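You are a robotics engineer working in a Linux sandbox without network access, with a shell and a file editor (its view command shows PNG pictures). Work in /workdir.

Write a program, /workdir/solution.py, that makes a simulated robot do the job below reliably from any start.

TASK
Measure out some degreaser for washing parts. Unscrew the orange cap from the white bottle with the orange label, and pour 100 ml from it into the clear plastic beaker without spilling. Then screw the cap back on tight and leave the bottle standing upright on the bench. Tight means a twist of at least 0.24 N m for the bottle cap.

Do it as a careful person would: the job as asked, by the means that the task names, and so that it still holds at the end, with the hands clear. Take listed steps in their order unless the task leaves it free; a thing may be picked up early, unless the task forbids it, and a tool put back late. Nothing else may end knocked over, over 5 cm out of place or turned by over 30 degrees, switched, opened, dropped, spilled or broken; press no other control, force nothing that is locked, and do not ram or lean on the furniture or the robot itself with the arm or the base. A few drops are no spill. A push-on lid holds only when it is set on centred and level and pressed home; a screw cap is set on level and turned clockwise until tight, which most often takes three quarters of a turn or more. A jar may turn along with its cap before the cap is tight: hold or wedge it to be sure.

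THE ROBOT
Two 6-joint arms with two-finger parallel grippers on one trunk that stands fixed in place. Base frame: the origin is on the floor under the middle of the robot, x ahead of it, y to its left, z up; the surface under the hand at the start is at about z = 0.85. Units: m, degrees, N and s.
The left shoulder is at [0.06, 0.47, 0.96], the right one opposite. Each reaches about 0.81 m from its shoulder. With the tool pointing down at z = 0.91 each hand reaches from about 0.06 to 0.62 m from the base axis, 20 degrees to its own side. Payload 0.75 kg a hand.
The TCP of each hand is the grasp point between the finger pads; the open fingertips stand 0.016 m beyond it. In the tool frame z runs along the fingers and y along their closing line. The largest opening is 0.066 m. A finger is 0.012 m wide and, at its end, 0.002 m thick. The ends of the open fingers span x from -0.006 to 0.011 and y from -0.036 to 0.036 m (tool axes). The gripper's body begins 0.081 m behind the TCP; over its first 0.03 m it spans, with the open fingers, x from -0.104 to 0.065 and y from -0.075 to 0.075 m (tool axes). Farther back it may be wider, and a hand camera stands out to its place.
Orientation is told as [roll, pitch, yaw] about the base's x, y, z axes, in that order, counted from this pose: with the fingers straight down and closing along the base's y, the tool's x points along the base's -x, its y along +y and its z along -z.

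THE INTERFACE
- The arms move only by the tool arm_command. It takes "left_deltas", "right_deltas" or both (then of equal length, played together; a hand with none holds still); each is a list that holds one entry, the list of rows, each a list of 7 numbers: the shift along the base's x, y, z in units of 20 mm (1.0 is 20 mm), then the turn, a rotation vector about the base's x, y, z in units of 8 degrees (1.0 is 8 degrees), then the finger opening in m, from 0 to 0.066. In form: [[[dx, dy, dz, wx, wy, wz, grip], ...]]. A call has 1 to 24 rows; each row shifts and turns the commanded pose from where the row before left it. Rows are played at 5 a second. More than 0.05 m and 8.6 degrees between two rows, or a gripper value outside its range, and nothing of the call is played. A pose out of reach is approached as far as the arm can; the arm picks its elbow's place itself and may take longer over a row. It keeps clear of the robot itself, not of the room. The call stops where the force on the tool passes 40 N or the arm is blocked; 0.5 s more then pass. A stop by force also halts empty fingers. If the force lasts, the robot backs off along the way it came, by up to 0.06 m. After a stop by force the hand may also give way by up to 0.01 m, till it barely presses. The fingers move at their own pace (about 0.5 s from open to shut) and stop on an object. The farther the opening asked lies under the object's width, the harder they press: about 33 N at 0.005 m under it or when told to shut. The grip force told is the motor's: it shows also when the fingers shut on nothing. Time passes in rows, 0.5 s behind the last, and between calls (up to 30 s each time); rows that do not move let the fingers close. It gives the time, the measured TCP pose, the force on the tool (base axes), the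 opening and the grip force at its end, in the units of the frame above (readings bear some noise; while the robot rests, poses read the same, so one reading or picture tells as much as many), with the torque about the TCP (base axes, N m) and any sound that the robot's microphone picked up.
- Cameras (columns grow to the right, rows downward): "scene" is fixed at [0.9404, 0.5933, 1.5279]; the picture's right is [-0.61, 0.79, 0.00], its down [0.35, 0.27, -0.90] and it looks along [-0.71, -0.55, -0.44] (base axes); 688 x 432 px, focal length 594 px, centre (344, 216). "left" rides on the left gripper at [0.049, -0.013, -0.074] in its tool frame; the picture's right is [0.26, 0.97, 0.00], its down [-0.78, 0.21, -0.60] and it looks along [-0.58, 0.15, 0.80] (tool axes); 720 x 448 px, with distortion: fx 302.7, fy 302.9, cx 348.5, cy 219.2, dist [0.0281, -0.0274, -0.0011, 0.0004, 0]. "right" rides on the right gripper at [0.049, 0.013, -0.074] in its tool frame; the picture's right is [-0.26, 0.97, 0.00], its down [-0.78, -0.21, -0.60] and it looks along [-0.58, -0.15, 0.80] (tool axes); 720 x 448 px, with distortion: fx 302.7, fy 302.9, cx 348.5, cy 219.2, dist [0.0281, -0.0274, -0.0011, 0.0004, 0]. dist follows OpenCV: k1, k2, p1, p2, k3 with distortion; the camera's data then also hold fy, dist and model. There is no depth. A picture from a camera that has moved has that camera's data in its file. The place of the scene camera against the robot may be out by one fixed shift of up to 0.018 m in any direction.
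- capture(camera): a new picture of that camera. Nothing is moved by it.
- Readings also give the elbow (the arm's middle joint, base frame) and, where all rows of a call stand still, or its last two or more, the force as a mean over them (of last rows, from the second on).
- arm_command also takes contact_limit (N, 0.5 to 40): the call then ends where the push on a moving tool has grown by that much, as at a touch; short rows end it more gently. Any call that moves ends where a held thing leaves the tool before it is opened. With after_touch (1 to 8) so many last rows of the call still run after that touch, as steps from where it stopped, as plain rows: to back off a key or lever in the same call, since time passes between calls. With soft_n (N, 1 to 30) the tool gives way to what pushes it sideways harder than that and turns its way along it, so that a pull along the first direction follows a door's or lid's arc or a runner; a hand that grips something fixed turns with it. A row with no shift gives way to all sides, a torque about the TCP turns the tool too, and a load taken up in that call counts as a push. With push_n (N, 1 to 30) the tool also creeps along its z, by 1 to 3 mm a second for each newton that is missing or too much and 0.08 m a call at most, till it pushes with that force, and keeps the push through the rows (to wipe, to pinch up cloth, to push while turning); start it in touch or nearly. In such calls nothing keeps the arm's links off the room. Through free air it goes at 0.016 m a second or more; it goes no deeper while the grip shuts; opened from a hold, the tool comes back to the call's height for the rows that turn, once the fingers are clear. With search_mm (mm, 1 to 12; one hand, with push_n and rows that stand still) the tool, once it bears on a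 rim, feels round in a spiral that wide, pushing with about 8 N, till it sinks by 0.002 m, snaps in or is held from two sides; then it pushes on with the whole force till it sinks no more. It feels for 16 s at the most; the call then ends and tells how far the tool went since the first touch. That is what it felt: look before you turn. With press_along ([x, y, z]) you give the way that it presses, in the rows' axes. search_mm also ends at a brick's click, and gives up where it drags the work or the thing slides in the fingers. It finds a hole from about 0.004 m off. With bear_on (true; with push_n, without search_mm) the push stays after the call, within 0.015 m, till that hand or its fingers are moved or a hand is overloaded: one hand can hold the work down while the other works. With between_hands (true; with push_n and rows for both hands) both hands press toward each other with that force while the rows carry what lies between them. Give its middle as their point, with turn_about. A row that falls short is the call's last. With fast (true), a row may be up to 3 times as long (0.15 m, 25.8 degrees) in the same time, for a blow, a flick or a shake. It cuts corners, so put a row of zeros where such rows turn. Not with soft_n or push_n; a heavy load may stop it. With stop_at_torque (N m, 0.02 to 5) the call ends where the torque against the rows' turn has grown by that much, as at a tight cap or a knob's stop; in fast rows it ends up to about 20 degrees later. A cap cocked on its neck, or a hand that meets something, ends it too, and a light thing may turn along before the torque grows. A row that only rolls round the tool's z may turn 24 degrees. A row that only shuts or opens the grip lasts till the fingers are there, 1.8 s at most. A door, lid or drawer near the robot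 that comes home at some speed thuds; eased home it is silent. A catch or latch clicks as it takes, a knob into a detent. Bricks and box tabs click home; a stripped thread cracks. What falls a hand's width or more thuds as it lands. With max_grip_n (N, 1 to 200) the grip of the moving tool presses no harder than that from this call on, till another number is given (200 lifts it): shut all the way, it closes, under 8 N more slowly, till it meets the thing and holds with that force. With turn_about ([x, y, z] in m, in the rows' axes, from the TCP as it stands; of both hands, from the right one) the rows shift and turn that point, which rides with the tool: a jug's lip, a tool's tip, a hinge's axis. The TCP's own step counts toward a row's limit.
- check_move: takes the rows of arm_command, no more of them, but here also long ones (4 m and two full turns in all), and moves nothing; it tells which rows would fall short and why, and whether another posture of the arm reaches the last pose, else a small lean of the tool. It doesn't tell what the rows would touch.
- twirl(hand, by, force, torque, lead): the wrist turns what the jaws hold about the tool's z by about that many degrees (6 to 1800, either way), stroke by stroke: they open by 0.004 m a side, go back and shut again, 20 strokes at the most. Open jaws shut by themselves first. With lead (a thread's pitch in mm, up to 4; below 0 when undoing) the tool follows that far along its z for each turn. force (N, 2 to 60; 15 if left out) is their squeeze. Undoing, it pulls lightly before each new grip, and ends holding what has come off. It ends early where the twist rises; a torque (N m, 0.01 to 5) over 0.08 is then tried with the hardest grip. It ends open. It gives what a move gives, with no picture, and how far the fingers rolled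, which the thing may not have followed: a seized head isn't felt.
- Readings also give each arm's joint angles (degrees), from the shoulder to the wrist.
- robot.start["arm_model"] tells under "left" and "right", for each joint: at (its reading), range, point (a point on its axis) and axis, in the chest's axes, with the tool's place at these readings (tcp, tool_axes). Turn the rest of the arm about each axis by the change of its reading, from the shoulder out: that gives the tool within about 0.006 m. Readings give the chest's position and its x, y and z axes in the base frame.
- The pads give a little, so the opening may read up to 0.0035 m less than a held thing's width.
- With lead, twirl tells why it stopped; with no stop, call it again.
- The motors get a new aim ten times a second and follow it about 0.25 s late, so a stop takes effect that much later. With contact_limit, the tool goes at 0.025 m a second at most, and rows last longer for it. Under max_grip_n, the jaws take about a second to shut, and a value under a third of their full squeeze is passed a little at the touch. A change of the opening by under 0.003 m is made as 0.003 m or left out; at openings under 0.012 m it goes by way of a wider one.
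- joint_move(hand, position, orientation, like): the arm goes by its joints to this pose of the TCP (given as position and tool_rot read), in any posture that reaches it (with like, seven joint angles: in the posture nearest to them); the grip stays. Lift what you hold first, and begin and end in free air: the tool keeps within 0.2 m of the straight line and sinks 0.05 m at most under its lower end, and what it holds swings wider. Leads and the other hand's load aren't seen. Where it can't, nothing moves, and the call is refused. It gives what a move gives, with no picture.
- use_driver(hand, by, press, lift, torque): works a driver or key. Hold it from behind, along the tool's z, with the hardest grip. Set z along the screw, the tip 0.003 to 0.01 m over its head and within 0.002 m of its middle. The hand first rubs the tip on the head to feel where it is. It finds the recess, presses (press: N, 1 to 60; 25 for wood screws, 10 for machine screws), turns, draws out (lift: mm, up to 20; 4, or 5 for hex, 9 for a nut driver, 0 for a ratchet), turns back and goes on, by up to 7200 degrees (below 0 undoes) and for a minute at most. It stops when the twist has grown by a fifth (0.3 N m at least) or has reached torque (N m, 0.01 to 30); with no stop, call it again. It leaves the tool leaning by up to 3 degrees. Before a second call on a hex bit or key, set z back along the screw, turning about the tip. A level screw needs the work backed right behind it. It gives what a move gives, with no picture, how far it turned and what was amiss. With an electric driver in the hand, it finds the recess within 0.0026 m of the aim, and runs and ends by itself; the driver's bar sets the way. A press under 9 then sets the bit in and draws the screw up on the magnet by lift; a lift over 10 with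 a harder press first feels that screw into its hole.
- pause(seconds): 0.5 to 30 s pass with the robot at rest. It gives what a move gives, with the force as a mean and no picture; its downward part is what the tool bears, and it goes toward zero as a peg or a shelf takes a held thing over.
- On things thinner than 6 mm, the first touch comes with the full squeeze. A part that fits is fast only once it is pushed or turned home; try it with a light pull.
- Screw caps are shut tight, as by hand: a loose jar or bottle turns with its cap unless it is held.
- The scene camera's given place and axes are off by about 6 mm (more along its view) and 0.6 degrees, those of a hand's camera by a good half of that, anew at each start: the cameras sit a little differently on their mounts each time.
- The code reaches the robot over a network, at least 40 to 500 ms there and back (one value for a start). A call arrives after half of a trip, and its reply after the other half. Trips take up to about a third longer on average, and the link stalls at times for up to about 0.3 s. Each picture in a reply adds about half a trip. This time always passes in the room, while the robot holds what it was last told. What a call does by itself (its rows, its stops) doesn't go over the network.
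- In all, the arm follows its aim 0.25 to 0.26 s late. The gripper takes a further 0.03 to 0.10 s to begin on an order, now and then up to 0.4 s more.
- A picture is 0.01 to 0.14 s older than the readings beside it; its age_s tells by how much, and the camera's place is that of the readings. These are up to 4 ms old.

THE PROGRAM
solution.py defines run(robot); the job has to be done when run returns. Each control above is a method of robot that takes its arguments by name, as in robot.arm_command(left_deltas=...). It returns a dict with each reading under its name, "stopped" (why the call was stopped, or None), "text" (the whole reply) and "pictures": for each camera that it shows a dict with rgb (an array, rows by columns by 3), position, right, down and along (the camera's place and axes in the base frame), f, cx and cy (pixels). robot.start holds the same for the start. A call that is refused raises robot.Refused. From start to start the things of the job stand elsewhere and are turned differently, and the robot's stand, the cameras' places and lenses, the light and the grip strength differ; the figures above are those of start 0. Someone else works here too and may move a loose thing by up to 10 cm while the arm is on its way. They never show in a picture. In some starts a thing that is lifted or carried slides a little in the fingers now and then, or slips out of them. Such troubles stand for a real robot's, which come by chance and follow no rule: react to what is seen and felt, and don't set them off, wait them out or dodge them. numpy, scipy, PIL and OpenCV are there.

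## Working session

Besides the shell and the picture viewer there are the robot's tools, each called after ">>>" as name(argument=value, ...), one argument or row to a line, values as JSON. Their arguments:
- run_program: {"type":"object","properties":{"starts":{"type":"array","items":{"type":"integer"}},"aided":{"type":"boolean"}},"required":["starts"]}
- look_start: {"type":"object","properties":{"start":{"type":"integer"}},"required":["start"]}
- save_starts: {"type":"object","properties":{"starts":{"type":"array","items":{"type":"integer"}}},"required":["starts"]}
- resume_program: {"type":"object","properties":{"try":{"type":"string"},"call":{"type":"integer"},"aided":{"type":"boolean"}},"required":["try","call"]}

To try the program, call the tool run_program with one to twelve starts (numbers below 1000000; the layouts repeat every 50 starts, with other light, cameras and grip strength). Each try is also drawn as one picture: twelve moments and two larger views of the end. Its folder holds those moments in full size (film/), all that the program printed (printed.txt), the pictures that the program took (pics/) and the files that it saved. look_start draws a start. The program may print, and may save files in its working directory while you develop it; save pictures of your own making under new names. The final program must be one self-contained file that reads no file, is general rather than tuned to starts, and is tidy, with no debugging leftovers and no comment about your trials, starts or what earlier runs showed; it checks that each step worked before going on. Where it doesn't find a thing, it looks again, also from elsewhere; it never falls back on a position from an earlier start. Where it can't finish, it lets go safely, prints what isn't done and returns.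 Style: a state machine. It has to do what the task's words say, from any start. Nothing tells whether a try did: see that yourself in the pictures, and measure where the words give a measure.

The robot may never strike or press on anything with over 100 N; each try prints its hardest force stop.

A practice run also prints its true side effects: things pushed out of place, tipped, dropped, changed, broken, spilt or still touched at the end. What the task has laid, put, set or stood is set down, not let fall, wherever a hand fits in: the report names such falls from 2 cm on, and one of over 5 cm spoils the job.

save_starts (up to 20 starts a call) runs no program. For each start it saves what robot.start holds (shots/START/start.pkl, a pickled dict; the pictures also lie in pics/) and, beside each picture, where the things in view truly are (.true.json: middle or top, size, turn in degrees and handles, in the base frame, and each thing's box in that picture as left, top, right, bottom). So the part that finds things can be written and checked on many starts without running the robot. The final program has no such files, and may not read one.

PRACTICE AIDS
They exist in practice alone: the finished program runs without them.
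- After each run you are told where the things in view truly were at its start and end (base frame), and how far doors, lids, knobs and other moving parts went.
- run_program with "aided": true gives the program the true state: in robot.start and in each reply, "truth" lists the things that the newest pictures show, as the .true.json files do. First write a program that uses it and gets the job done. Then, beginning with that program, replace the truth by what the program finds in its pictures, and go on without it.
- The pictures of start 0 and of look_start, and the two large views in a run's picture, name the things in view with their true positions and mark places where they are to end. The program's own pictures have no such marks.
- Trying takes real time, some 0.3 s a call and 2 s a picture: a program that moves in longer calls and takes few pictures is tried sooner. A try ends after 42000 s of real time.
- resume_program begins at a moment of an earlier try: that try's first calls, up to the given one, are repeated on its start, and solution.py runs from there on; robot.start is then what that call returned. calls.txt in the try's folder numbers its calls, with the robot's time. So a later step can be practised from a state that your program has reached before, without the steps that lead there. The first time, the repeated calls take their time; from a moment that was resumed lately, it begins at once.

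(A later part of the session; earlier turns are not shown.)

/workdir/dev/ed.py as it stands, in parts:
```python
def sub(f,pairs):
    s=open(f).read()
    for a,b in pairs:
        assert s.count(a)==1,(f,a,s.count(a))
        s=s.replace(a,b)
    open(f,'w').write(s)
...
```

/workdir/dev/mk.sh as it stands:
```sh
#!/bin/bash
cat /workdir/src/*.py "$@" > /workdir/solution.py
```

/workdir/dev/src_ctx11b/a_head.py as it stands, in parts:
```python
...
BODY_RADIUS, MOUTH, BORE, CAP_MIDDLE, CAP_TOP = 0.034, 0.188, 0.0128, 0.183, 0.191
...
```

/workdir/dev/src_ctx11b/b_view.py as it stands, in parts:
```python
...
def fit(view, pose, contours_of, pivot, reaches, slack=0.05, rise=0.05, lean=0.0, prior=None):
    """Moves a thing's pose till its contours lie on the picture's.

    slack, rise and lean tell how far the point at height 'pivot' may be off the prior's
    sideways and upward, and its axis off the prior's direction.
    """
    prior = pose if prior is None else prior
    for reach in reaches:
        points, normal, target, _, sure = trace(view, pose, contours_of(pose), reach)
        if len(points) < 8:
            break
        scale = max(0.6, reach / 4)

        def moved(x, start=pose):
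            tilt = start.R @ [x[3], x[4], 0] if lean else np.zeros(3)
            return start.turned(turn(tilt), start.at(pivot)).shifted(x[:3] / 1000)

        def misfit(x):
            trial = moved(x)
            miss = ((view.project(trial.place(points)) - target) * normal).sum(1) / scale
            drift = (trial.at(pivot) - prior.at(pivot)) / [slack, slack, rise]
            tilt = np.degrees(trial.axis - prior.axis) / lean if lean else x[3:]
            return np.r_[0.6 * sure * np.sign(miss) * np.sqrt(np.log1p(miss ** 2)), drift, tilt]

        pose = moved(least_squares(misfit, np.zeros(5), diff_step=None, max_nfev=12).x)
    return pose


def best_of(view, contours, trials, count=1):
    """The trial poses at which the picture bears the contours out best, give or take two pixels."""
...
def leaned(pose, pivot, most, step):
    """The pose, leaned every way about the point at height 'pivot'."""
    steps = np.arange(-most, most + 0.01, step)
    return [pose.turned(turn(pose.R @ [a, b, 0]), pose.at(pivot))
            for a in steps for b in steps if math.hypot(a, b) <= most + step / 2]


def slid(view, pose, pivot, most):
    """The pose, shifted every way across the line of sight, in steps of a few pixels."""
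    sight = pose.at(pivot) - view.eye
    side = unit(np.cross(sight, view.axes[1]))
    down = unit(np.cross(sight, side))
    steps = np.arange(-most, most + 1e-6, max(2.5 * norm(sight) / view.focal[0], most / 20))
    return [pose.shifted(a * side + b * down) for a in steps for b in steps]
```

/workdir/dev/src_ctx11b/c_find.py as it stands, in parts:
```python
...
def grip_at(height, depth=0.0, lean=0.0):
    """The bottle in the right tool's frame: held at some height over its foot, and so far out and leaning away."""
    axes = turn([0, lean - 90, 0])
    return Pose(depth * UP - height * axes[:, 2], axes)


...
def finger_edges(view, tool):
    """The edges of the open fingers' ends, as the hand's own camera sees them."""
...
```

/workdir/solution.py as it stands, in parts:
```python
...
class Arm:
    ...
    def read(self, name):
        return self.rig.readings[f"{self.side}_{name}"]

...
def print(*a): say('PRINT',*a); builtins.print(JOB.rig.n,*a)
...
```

```bash
cd /workdir; ls runs/061_start109; grep -n -B6 -A40 "slipped" runs/061_start109/log.txt | cut -c1-220 | head -120
```

```text
calls.txt
film
film.png
log.txt
pics
printed.txt
solution.py
state_0.txt
state_105.txt
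state_108.txt
state_110.txt
state_111.txt
state_122.txt
state_14.txt
state_141.txt
state_191.txt
state_2.txt
state_217.txt
state_228.txt
state_242.txt
state_244.txt
state_251.txt
state_268.txt
state_278.txt
state_28.txt
state_287.txt
state_30.txt
state_32.txt
state_51.txt
state_53.txt
state_57.txt
state_83.txt
state_91.txt
state_93.txt
tint_142.npy
tint_144.npy
tint_146.npy
tint_148.npy
tint_150.npy
tint_152.npy
tint_154.npy
tint_156.npy
tint_158.npy
tint_160.npy
tint_162.npy
tint_164.npy
tint_166.npy
tint_168.npy
tint_170.npy
tint_172.npy
tint_174.npy
tint_176.npy
tint_178.npy
tint_180.npy
tint_182.npy
tint_184.npy
tint_186.npy
tint_188.npy
tint_190.npy
tint_193.npy
tint_197.npy
tint_201.npy
tint_205.npy
tint_209.npy
tint_213.npy
tint_217.npy
36-[85 t=136.0] look_round [ 0.5331 -0.2116  0.9394] to_room=[ 0.0054  0.0253 -0.    ] bench=0.8504 edge=0.343 gap=0.066 
37-[90 t=143.0] lift right p=[0.4068 0.1485 0.9555] aim-p=[-0.  1. 53.] w=0.0624 q=[63.8, 46.5, 0.0, 75.9, 20.9, -32.0, -18.3]
38-  [91] !! arm_command ['stopped in row 12 (right hand): the held thing left the tool; the commanded pose is now the measured one']
39-[91 t=146.7] SETBACK the bottle is not in the right hand left p=[0.4223 0.4314 1.1536] aim-p=[-2. -1.  6.] w=0.032 q=[7.2, -2.4, 0.0, 75.2, -2.0, 98.3, 96.9] right p=[0.4037 0.1436 1.0772] aim-p=[0. 0. 0.] w=0.0 q=[63
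40-PRINT carry: the bottle is not in the right hand
41-== 91 t=146.7 take_stock
42:PRINT the bottle has slipped from the right hand
43-== 93 t=150.9 straddle
44-[98 t=156.1] hover err=10.4 cap=[0.4017 0.1348 1.0333] ax=[0.0383 0.0411] 
45-[101 t=164.3] hover err=12.4 cap=[0.4098 0.1437 1.0362] ax=[-0.0103 -0.0227] 
46-[105 t=172.8] hover err=1.1 cap=[0.4093 0.1438 1.0371] ax=[-0.0155 -0.0185] 
47-== 105 t=172.8 grasp
48-== 108 t=179.2 shut_right
49-[110 t=182.5] note_standing held=82.5 b=[0.4093 0.1437 0.8542] right p=[0.4094 0.1437 0.9367] aim-p=[ 1.  2. 16.] w=0.0628 q=[63.4, 49.0, 0.0, 76.7, 18.1, -36.9, -14.6] 
50-== 110 t=182.5 bring
51-[111 t=182.5] look_round [ 0.5331 -0.2116  0.9394] to_room=[ 0.0054  0.0253 -0.    ] bench=0.8504 edge=0.343 gap=0.067 
52-== 111 t=182.5 carry
53-[113 t=185.8] look_round [ 0.5331 -0.2116  0.9394] to_room=[ 0.0054  0.0253 -0.    ] bench=0.8504 edge=0.343 gap=0.067 
54-[116 t=190.3] lift right p=[0.4093 0.1441 0.9529] aim-p=[ 2.  2. 35.] w=0.0624 q=[63.4, 46.3, 0.0, 76.8, 20.1, -32.5, -17.0]
55-[118 t=195.2] haul right p=[0.4017 0.1327 1.0958] aim-p=[-3. -9. 29.] w=0.0624 q=[63.4, 31.4, 0.0, 74.6, 37.0, -17.5, -35.6]
56-[122 t=204.5] haul right p=[ 0.5307 -0.2274  1.0969] aim-p=[ -0.   4. -14.] w=0.0624 q=[43.2, 10.4, 0.0, 109.5, 64.4, -54.1, -50.4]
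57-== 122 t=204.5 take_aim
58-[133 t=223.4] find_hold ('h=78.1 at=[-0.  -1.1  1.3] lean=-1.0 side=-0.3', array([0.68, 0.7 , 0.  ])) was h=82.5 at=[0. 0. 0.] lean=0.0 side=-0.0 w 0.0628 0.0628
59-[135 t=230.1] sight_spout True sup=[1.   0.72 1.  ] pic=28
60-[138 t=234.7] sight_spout True sup=[0.98 0.66 0.93] pic=29
61-[141 t=240.3] take_aim way=-3 rim=[ 0.5364 -0.2089  0.9493] dry=[-0.59 -0.53 -0.52 -0.62 -0.62 -0.6  -0.58 -0.48 -0.48 -0.46 -0.32 -0.22 -0.22 -0.21] 
62-== 141 t=240.3 pour
63-[142 t=240.3] sight_spout False sup=[1.   0.72] pic=31
64-[142 t=240.3] gauge tilt 58.0/58.1 V=0.0 sup=[1.   0.72] cap=[-0.   0.4  3.8] edge=0.0008 off=[ 1. -3. -2.] rim=[ 0.5364 -0.2089  0.9493] w=0.0628
65-[144 t=243.2] sight_spout False sup=[1.   0.73] pic=32
66-[144 t=243.2] gauge tilt 61.8/61.0 V=0.0 sup=[1.   0.73] cap=[0.2 0.1 3.4] edge=0.0012 off=[2. 2. 4.] rim=[ 0.5364 -0.2089  0.9493] w=0.0628
67-[146 t=245.2] gauge tilt 65.0/64.3 V=0.0 sup=[1.   0.54 1.  ] cap=[0.4 0.  3.3] edge=0.0016 off=[-2.  1. -0.] rim=[ 0.5381 -0.2103  0.9489] w=0.0628
68-[148 t=247.1] gauge tilt 67.9/66.9 V=0.0 sup=[0.99 0.78 1.  ] cap=[0.3 0.1 3.3] edge=0.0013 off=[ 2. -4. -0.] rim=[ 0.536  -0.2072  0.9501] w=0.0628
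69-[150 t=249.2] gauge tilt 70.4/69.7 V=0.0 sup=[0.91 0.88 1.  ] cap=[0.1 0.  3.6] edge=0.0010 off=[ 2. -4.  1.] rim=[ 0.5355 -0.2062  0.9495] w=0.0628
70-[152 t=251.1] gauge tilt 72.6/72.2 V=0.0 sup=[0.95 0.83 0.99] cap=[0.1 0.3 3.5] edge=0.0015 off=[ 0. -2.  1.] rim=[ 0.536  -0.2067  0.9491] w=0.0628
71-[154 t=253.2] gauge tilt 74.5/74.0 V=0.0 sup=[0.98 0.87 0.96] cap=[0.2 0.3 3.5] edge=0.0016 off=[ 1. -2.  1.] rim=[ 0.5355 -0.2055  0.9492] w=0.0628
72-[156 t=255.3] gauge tilt 76.2/75.8 V=0.0 sup=[0.98 0.95 0.99] cap=[0.3 0.3 3.3] edge=0.0007 off=[ 1. -2.  1.] rim=[ 0.5354 -0.2047  0.9492] w=0.0628
73-[158 t=257.3] gauge tilt 77.7/77.7 V=0.0 sup=[0.98 0.91 0.99] cap=[0.3 0.2 3.3] edge=0.0018 off=[ 1. -0.  0.] rim=[ 0.5351 -0.2041  0.9493] w=0.0628
74-[160 t=259.4] gauge tilt 79.0/78.5 V=0.0 sup=[0.99 0.93 0.99] cap=[-0.   0.2  3.4] edge=0.0009 off=[ 1.  0. -1.] rim=[ 0.5354 -0.2045  0.9491] w=0.0628
75-[162 t=261.4] gauge tilt 80.1/80.1 V=0.0 sup=[0.97 0.9  0.99] cap=[-0.   0.2  3.4] edge=0.0012 off=[ 0. -0. -2.] rim=[ 0.5355 -0.2042  0.949 ] w=0.0628
76-[164 t=263.4] gauge tilt 81.2/80.8 V=0.0 sup=[0.99 0.92 1.  ] cap=[-0.4 -0.   3.5] edge=0.0007 off=[ 0.  1. -2.] rim=[ 0.5356 -0.204   0.949 ] w=0.0628
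77-[166 t=265.4] gauge tilt 82.3/82.2 V=0.0 sup=[0.97 0.92 1.  ] cap=[-0.2  0.1  3.6] edge=0.0009 off=[ 0.  2. -3.] rim=[ 0.5357 -0.204   0.9488] w=0.0628
78-[168 t=267.4] gauge tilt 83.4/83.2 V=0.0 sup=[0.98 0.93 0.97] cap=[-0.2  0.1  3.7] edge=0.0009 off=[ 0.  2. -4.] rim=[ 0.5358 -0.2038  0.9489] w=0.0628
79-[170 t=269.4] gauge tilt 84.5/84.9 V=0.0 sup=[0.98 0.9  0.94] cap=[0.1 0.3 3.7] edge=0.0026 off=[-1.  2. -8.] rim=[ 0.5368 -0.2051  0.9486] w=0.0628
80-[172 t=271.4] gauge tilt 85.6/86.3 V=0.0 sup=[0.97 0.98 0.96] cap=[-0.   0.   3.6] edge=0.0027 off=[ 0. -0. -7.] rim=[ 0.5367 -0.2047  0.9484] w=0.0628
81-[174 t=273.4] gauge tilt 86.7/87.6 V=35.9 sup=[0.91 0.95 0.98] cap=[-0.1  0.1  3.6] edge=0.0119 off=[-0. -1. -0.] rim=[ 0.5366 -0.2047  0.9482] w=0.0628
82-[176 t=275.5] gauge tilt 86.7/87.6 V=39.2 sup=[0.96 0.95 0.91] cap=[0.  0.2 3.6] edge=0.0130 off=[-0. -1.  0.] rim=[ 0.5368 -0.2049  0.9479] w=0.0624
```

View /workdir/runs/061_start109/film.png

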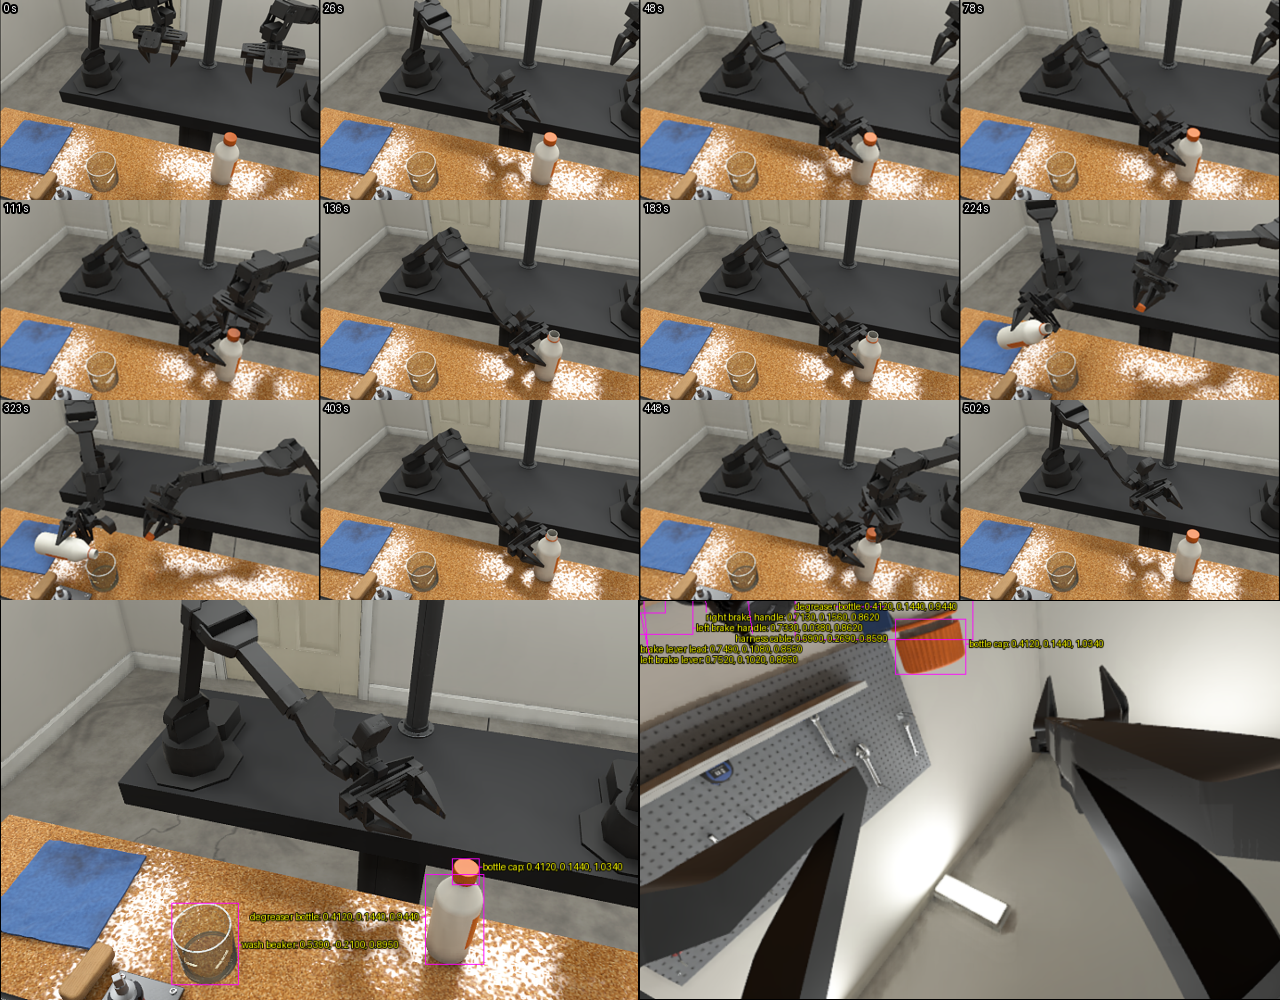

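```bash
cd /workdir; sed -n 85,100p runs/061_start109/calls.txt | cut -c1-260; cat runs/061_start109/printed.txt | tail; python3 -m pyflakes solution.py 2>&1 | head
```

```text
85 136.3 s capture
86 138.1 s arm_command
87 139.3 s arm_command
88 140.5 s arm_command
89 141.7 s arm_command
90 143.0 s arm_command
91 146.7 s arm_command
92 148.5 s arm_command
93 150.9 s arm_command
94 152.6 s arm_command
95 153.8 s arm_command
96 154.8 s arm_command
97 156.1 s pause
98 156.4 s capture
99 163.0 s arm_command
100 164.3 s pause
91 carry: the bottle is not in the right hand
91 the bottle has slipped from the right hand
302 Done: about 98 ml poured, cap tight, bottle standing
python3.13: No module named pyflakes
```

```bash
cd /workdir; dev/mk.sh; cat > /tmp/unused.py <<'EOF'
import ast,re,collections
src=open('/workdir/solution.py').read()
t=ast.parse(src)
defs=collections.defaultdict(list)
for n in ast.walk(t):
    if isinstance(n,(ast.FunctionDef,ast.ClassDef)): defs[n.name].append(n.lineno)
    if isinstance(n,(ast.Import,ast.ImportFrom)):
        for a in n.names: defs[(a.asname or a.name)].append(n.lineno)
for n in t.body:
    if isinstance(n,ast.Assign):
        for m in ast.walk(n.targets[0]):
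            if isinstance(m,ast.Name): defs[m.id].append(n.lineno)
loads=collections.Counter()
for n in ast.walk(t):
    if isinstance(n,ast.Name) and isinstance(n.ctx,ast.Load): loads[n.id]+=1
    if isinstance(n,ast.Attribute) and isinstance(n.ctx,ast.Load): loads[n.attr]+=1
print('unused defs',[k for k in defs if not loads[k]])
st={n.attr for n in ast.walk(t) if isinstance(n,ast.Attribute) and isinstance(n.ctx,ast.Store)}
print('unused attrs',[k for k in st if not loads[k]])
for f in ast.walk(t):
    if isinstance(f,ast.FunctionDef):
        s={n.id for n in ast.walk(f) if isinstance(n,ast.Name) and isinstance(n.ctx,ast.Store)}|{a.arg for a in f.args.args}
        l={n.id for n in ast.walk(f) if isinstance(n,ast.Name) and isinstance(n.ctx,ast.Load)}
        u=s-l-{'_','self'}
        if u: print(f.name,u)
print(max(len(l) for l in src.splitlines()), len(src.splitlines()))
EOF
python3 /tmp/unused.py; grep -n -i -E "run [0-9]|start [0-9]|trial|truth|open\(|imwrite|pickle|debug" solution.py | head -20
```

```text
unused defs ['__init__', '__matmul__', 'BODY_RADIUS']
unused attrs []
138 1901
341:            trial = moved(x)
342:            miss = ((view.project(trial.place(points)) - target) * normal).sum(1) / scale
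343:            drift = (trial.at(pivot) - prior.at(pivot)) / [slack, slack, rise]
344:            tilt = np.degrees(trial.axis - prior.axis) / lean if lean else x[3:]
351:def best_of(view, contours, trials, count=1):
352:    """The trial poses at which the picture bears the contours out best, give or take two pixels."""
353:    places, axes = np.array([t.p for t in trials]), np.array([t.R for t in trials])
354:    score = np.zeros(len(trials))
358:            response = cue(view, uv, np.tile(normal, (len(trials), 1)), np.array([-1.5, 0, 1.5])).max(1)
359:            score += (np.clip(response, 0, 1) * view.shows(uv)).reshape(len(trials), -1).mean(1)
360:    return [trials[k] for k in np.argsort(-score)[:count]]
570:        trials = [view.tool @ grip_at(height + up, depth, lean + more) for up, depth, more in steps]
571:        rough += best_of(view, contours_of(view.tool @ grip_at(height, 0, lean)), trials)
643:    trials = [tool.shifted(tool.R @ [x, y, z]) for x in steps for y in steps for z in (-0.005, 0, 0.005)]
644:    seen = best_of(view, finger_edges(view, tool), trials)[0]
```

```bash
cd /workdir; grep -n "best_of(" src/*.py dev/hook.py dev/mock.py | cut -c1-200; grep -n BODY_RADIUS src/*.py dev/hook.py dev/mock.py; cat dev/ed.py
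```

```text
src/b_view.py:236:def best_of(view, contours, trials, count=1):
src/c_find.py:94:            pose = best_of(view, closed_bottle(view, pose)[1:], leaned(pose, CAP_MIDDLE, 12, 1.5))[0]
src/c_find.py:138:    pose = best_of(view, contours_of(view, guess), slid(view, guess, pivot, slide))[0]
src/c_find.py:140:    pose = best_of(view, contours_of(view, pose), leaned(pose, pivot, lean, 1.0))[0]
src/c_find.py:195:        rough += best_of(view, contours_of(view.tool @ grip_at(height, 0, lean)), trials)
src/c_find.py:209:    rough = [best_of(view, contours_of(start), slid(view, start, height, 0.018))[0] for start in starts]
src/c_find.py:268:    seen = best_of(view, finger_edges(view, tool), trials)[0]
src/a_head.py:28:BODY_RADIUS, MOUTH, BORE, CAP_MIDDLE, CAP_TOP = 0.034, 0.188, 0.0128, 0.183, 0.191
def sub(f,pairs):
    s=open(f).read()
    for a,b in pairs:
        assert s.count(a)==1,(f,a,s.count(a))
        s=s.replace(a,b)
    open(f,'w').write(s)
def between(f,a,b,new):
    s=open(f).read(); i=s.index(a); j=s.index(b,i); open(f,'w').write(s[:i]+new+s[j:])
```

```bash
cd /workdir; python3 - <<'EOF'
exec(open('dev/ed.py').read())
sub('src/a_head.py',[("BODY_RADIUS, MOUTH, BORE, CAP_MIDDLE, CAP_TOP = 0.034, 0.188,","MOUTH, BORE, CAP_MIDDLE, CAP_TOP = 0.188,")])
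sub('src/b_view.py',[("def best_of(view, contours, trials, count=1):\n    \"\"\"The trial poses at which","def best_of(view, contours, trials):\n    \"\"\"The trial pose at which"),
 ("return [trials[k] for k in np.argsort(-score)[:count]]","return trials[score.argmax()]"),
 (", diff_step=None, max_nfev",", max_nfev")])
sub('src/c_find.py',[("leaned(pose, CAP_MIDDLE, 12, 1.5))[0]","leaned(pose, CAP_MIDDLE, 12, 1.5))"),
 ("slid(view, guess, pivot, slide))[0]","slid(view, guess, pivot, slide))"),
 ("leaned(pose, pivot, lean, 1.0))[0]","leaned(pose, pivot, lean, 1.0))"),
 ("rough += best_of(view, contours_of(view.tool @ grip_at(height, 0, lean)), trials)","rough.append(best_of(view, contours_of(view.tool @ grip_at(height, 0, lean)), trials))"),
 ("slid(view, start, height, 0.018))[0] for","slid(view, start, height, 0.018)) for"),
 ("finger_edges(view, tool), trials)[0]","finger_edges(view, tool), trials)")])
EOF
grep -n "best_of(" src/*.py | cut -c1-220; dev/mk.sh; python3 /tmp/unused.py; sed -n 1,60p dev/mock.py
```

```text
src/b_view.py:236:def best_of(view, contours, trials):
src/c_find.py:94:            pose = best_of(view, closed_bottle(view, pose)[1:], leaned(pose, CAP_MIDDLE, 12, 1.5))
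src/c_find.py:138:    pose = best_of(view, contours_of(view, guess), slid(view, guess, pivot, slide))
src/c_find.py:140:    pose = best_of(view, contours_of(view, pose), leaned(pose, pivot, lean, 1.0))
src/c_find.py:195:        rough.append(best_of(view, contours_of(view.tool @ grip_at(height, 0, lean)), trials))
src/c_find.py:209:    rough = [best_of(view, contours_of(start), slid(view, start, height, 0.018)) for start in starts]
src/c_find.py:268:    seen = best_of(view, finger_edges(view, tool), trials)
unused defs ['__init__', '__matmul__']
unused attrs []
138 1901
"""crude kinematic mock: python dev/mock.py  (tests state logic only)"""
import glob,sys,random
SRC=open(sys.argv[1]).read() if len(sys.argv)>1 else ''.join(open(f).read() for f in sorted(glob.glob('/workdir/src/*.py')))
exec(SRC)
exec(open('/workdir/dev/util.py').read())
class Robot:
    class Refused(Exception): pass
    def __init__(s,b,k,faults,fill=85.,seed=0):
        s.rng=random.Random(seed); s.f=faults; s.t=0; s.n=0
        s.aim={'left':Pose([.3,.47,1.16],DOWN),'right':Pose([.28,-.215,1.15],DOWN)}; s.pose=dict(s.aim); s.w={'left':.066,'right':.066}; s.open=dict(s.w)
        s.b=Pose([*b[:2],BENCH]); s.k=Pose([*k[:2],BENCH]); s.inR=s.inL=None; s.on=True; s.thread=270.; s.cap=s.b; s.V=0; s.onset=fill; s.tw=0; s.q6=0; s.up=True
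        s.start=s.read(); s.edge=min(b[0],k[0])-.09
    def read(s,stopped=None):
        r={'time_s':s.t,'stopped':stopped,'text':''}
        for h,p in s.pose.items():
            q=joints_for(h,p); q=np.zeros(7) if q is None else q
            if h=='right' and s.up: q[5]=100
            r.update({h+'_position':p.p.tolist(),h+'_tool_rot':told(p.R),h+'_gripper_width':s.w[h],h+'_grip_force':0 if s.open[h] else 33,h+'_joint angles':q.tolist(),h+'_ft_torque':(-s.tw*p.axis).tolist(),h+'_ft_force':[0,0,0]})
        return r
    def tick(s,dt):
        s.t+=dt; over=angle(s.b.axis,UP)-s.onset-s.V/17
        if over>0 and not s.on: s.V+=min(dt*.5*(17*over)**1.5/56,17*over)
    def step(s,h,aim):
        old=s.pose[h]; s.aim[h]=aim; p=aim.shifted(-.015*UP if (s.inR if h=='right' else 0) else 0)
        if h=='right' and s.inR:
            p=p.shifted(max(BENCH-(p@s.inR).p[2],0)*UP) if angle((p@s.inR).axis,UP)<20 else p; s.b=p@s.inR
        if h=='left' and s.inL:
            d=turn_of(p.R@old.R.T)@p.axis; c=p@s.inL
            if not s.on and norm((c.at(.18)-s.b.at(.18))[:2])<.006 and c.p[2]<s.b.p[2]+.004: s.on,s.thread=True,0
            if s.on and not s.inR: p=p.shifted(max(BENCH-c.p[2],0)*UP); s.b=p@s.inL
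            elif s.on:
                s.thread=max(s.thread+d,0); s.tw=.05+min(max(s.thread-262,0)*.02,.55)*(d>=0); s.thread=min(s.thread,290)
                if s.thread<30 and c.p[2]>s.b.p[2]+.01: s.on=False
                else: p=p.shifted((s.b.p[2]-c.p[2])*UP) if s.thread>=30 or c.p[2]<s.b.p[2] else p
            else: p=p.shifted(max(BENCH-c.at(.175)[2],0)*UP)
            s.cap=p@s.inL
        if s.on and not(s.inL): s.cap=s.b
        s.pose[h]=p
    def fault(s,name): return s.rng.random()<s.f.get(name,0)
    def arm_command(s,left_deltas=None,right_deltas=None,stop_at_torque=None):
        h,rows=('left',left_deltas[0]) if left_deltas else('right',right_deltas[0]); assert 1<=len(rows)<=24; tw=s.tw
        if s.fault('stop'): s.aim[h]=s.pose[h]; return s.read('force')
        for r in rows:
            r=np.array(r); spin=r[3:6]*8; pure=norm(np.cross(spin,s.aim[h].axis))<.5
            assert norm(r[:3])*.02<=.0501 and norm(spin)<=(24 if pure else 8.6),r
            s.step(h,s.aim[h].turned(turn(spin)).shifted(r[:3]*.02)); s.tick(.2)
            if r[6]!=s.open[h]:
                s.open[h]=s.w[h]=r[6]; p=s.pose[h]
                if h=='right':
                    s.inR=None
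                    if not r[6] and norm(p.p-s.b.at(.09))<.025: s.inR=p.inverse@s.b; s.w[h]=.063
                else:
                    s.inL=None; s.tw=0
                    if not r[6] and norm(p.p-s.cap.at(.188))<.012: s.inL=p.inverse@s.cap; s.w[h]=.032
            if stop_at_torque and s.tw>tw+stop_at_torque: s.aim[h]=s.pose[h]; return s.read('torque')
        if s.inR and s.b.p[2]>BENCH+.005 and angle(s.b.axis,UP)<10:
            if s.fault('slide'): s.inR=s.inR.shifted(-.012*s.inR.axis)
            if s.b.p[2]<BENCH+.04 and s.fault('drop'): s.inR=None; s.w['right']=0; s.b=Pose([*s.b.p[:2],BENCH]); s.cap=s.b if s.on else s.cap
        if s.inL and not s.on and s.fault('capdrop'): s.inL=None; s.w['left']=0; s.cap=Pose([.4,.3,BENCH-.175])
        if s.fault('move') and not s.V: s.k=s.k.shifted(.06*heading(s.rng.uniform(-170,-10)))
```

```bash
cd /workdir; for r in 043 053 054 056 058 060 061; do echo "== $r"; for d in runs/${r}_*; do echo -n "$(basename $d): "; cut -d' ' -f2- $d/printed.txt | sort | uniq -c | sed 's/^ *//' | tr '\n' '|' | cut -c1-230; echo; done; done 2>&1 | head -110
```

```text
== 043
043_start10: 1 Done: about 100 ml poured, cap tight, bottle standing|

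043_start11: 1 Done: about 100 ml poured, cap tight, bottle standing|

043_start12: 1 Done: about 99 ml poured, cap tight, bottle standing|

043_start16: 1 Done: about 99 ml poured, cap tight, bottle standing|1 the bottle has slid in the fingers|

043_start17: 1 Done: about 101 ml poured, cap tight, bottle standing|

043_start18: 1 Done: about 100 ml poured, cap tight, bottle standing|

043_start19: 1 Done: about 100 ml poured, cap tight, bottle standing|

043_start2: 1 Not done: the bottle was not seen standing free|3 let_go: the right hand does not rise|

043_start20: 1 Done: about 100 ml poured, cap tight, bottle standing|

043_start21: 1 Done: about 99 ml poured, cap tight, bottle standing|

043_start3: 1 Done: about 101 ml poured, cap tight, bottle standing|

043_start9: 1 Done: about 100 ml poured, cap tight, bottle standing|

== 053
053_start13: 1 Done: about 98 ml poured, cap tight, bottle standing|

053_start16: 1 Done: about 103 ml poured, cap tight, bottle standing|1 the bottle has slid in the fingers|

053_start2: 1 Done: about 98 ml poured, cap tight, bottle standing|

053_start22: 1 Done: about 100 ml poured, cap tight, bottle standing|

053_start24: 1 Done: about 100 ml poured, cap tight, bottle standing|

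053_start26: 1 Done: about 99 ml poured, cap tight, bottle standing|

053_start28: 1 Done: about 101 ml poured, cap tight, bottle standing|

053_start5: 1 Done: about 98 ml poured, cap tight, bottle standing|

053_start54: 1 Done: about 99 ml poured, cap tight, bottle standing|

053_start55: 1 Done: about 100 ml poured, cap tight, bottle standing|1 the bottle has slid in the fingers|

053_start8: 1 Done: about 98 ml poured, cap tight, bottle standing|

053_start9: 1 Done: about 100 ml poured, cap tight, bottle standing|

== 054
054_start30: 1 Not done: the dose is not poured (about 0 ml are in the beaker)|1 take_aim: the left arm was stopped on its way|4 take_aim: the left hand does not see the beaker|3 the bottle has slid in the fingers|

054_start31: 1 Done: about 99 ml poured, cap tight, bottle standing|1 the bottle has slid in the fingers|1 the cap has not taken its thread|

054_start32: 1 Done: about 100 ml poured, cap tight, bottle standing|

054_start33: 1 Done: about 101 ml poured, cap tight, bottle standing|

054_start34: 1 Done: about 101 ml poured, cap tight, bottle standing|

054_start35: 1 Done: about 100 ml poured, cap tight, bottle standing|1 the cap has not taken its thread|

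054_start36: 1 Done: about 98 ml poured, cap tight, bottle standing|

054_start37: 1 Done: about 98 ml poured, cap tight, bottle standing|

054_start38: 1 Done: about 100 ml poured, cap tight, bottle standing|

054_start39: 1 Done: about 98 ml poured, cap tight, bottle standing|

== 056
056_start13: 1 Done: about 98 ml poured, cap tight, bottle standing|4 centre: the left hand does not see the cap|1 let_go: the right arm was stopped on its way|1 let_go: the right hand does not rise|4 seat: the left arm was stopped on its way|

056_start2: 1 Done: about 100 ml poured, cap tight, bottle standing|1 the bottle has slid in the fingers|

056_start26: 1 Done: about 99 ml poured, cap tight, bottle standing|1 the bottle has slid in the fingers|

056_start30: 1 Done: about 100 ml poured, cap tight, bottle standing|

056_start31: 1 Done: about 99 ml poured, cap tight, bottle standing|

056_start32: 1 Done: about 98 ml poured, cap tight, bottle standing|

056_start34: 1 Done: about 98 ml poured, cap tight, bottle standing|

056_start35: 1 Done: about 99 ml poured, cap tight, bottle standing|

056_start38: 1 Done: about 99 ml poured, cap tight, bottle standing|

056_start5: 1 Done: about 100 ml poured, cap tight, bottle standing|

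056_start80: 1 Done: about 100 ml poured, cap tight, bottle standing|

056_start9: 1 Done: about 102 ml poured, cap tight, bottle standing|

== 058
058_start13: 1 Done: about 0 ml poured, cap tight, bottle standing|2 the bottle has shifted in the fingers|

058_start16: 1 Done: about 0 ml poured, cap tight, bottle standing|2 the bottle has shifted in the fingers|

058_start2: 1 Done: about 0 ml poured, cap tight, bottle standing|2 the bottle has shifted in the fingers|

058_start26: 1 Not done: the bottle was not seen standing free|1 carry: the right hand does not rise|3 let_go: the right hand does not rise|

058_start4: 1 Done: about 0 ml poured, cap tight, bottle standing|2 the bottle has shifted in the fingers|

058_start55: 1 Done: about 0 ml poured, cap tight, bottle standing|2 the bottle has shifted in the fingers|

058_start8: 1 Done: about 0 ml poured, cap tight, bottle standing|2 the bottle has shifted in the fingers|
```

```bash
cd /workdir; time timeout 570 python3 dev/mock.py 2>&1 | tail -40 | cut -c1-200
```

```text
none; V=101 th=281 t=295 n=0; V=101 th=281 t=289 n=0; V=100 th=281 t=305 n=0; V=99 th=281 t=298 n=0
slide; V=101 th=281 t=302 n=1; V=101 th=281 t=298 n=1; V=100 th=281 t=305 n=0; V=99 th=281 t=307 n=1
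drop; V=102 th=281 t=351 n=4; V=99 th=281 t=319 n=2; V=100 th=281 t=305 n=0; V=99 th=281 t=298 n=0
capdrop; V=0 th=0 t=151 n=2 FAIL take_aim: the cap is not in the left hand | the cap has slipped from the left hand | Not done: the dose is not poured (about 0 ml are in the beak; V=0 th=0 t=251 n=5 F
move; V=101 th=281 t=383 n=1; V=101 th=281 t=289 n=0; V=100 th=281 t=305 n=0; V=98 th=281 t=423 n=1
blind; V=99 th=281 t=547 n=3; V=100 th=281 t=288 n=0; V=99 th=281 t=466 n=2; V=98 th=281 t=505 n=2
stop; V=99 th=281 t=394 n=1; V=99 th=281 t=481 n=3; V=100 th=281 t=307 n=1; V=100 th=281 t=413 n=1
refuse; V=101 th=281 t=295 n=0; V=101 th=281 t=289 n=0; V=100 th=281 t=305 n=0; V=100 th=281 t=303 n=1
fetch; V=0 th=270 t=34 n=2 FAIL fetch: no place is free where both hands reach the bottle | fetch: no place is free where both hands reach the bottle | Not done: the dose is not poured (about 0 ml are
real	4m33.105s
user	4m32.695s
sys	0m0.315s
```

```bash
cd /workdir; dev/mk.sh; cp -r src dev/src_ctx12a; md5sum solution.py
```

```text
c449bf8731e18d773c3f1053fed4f4af  solution.py
```

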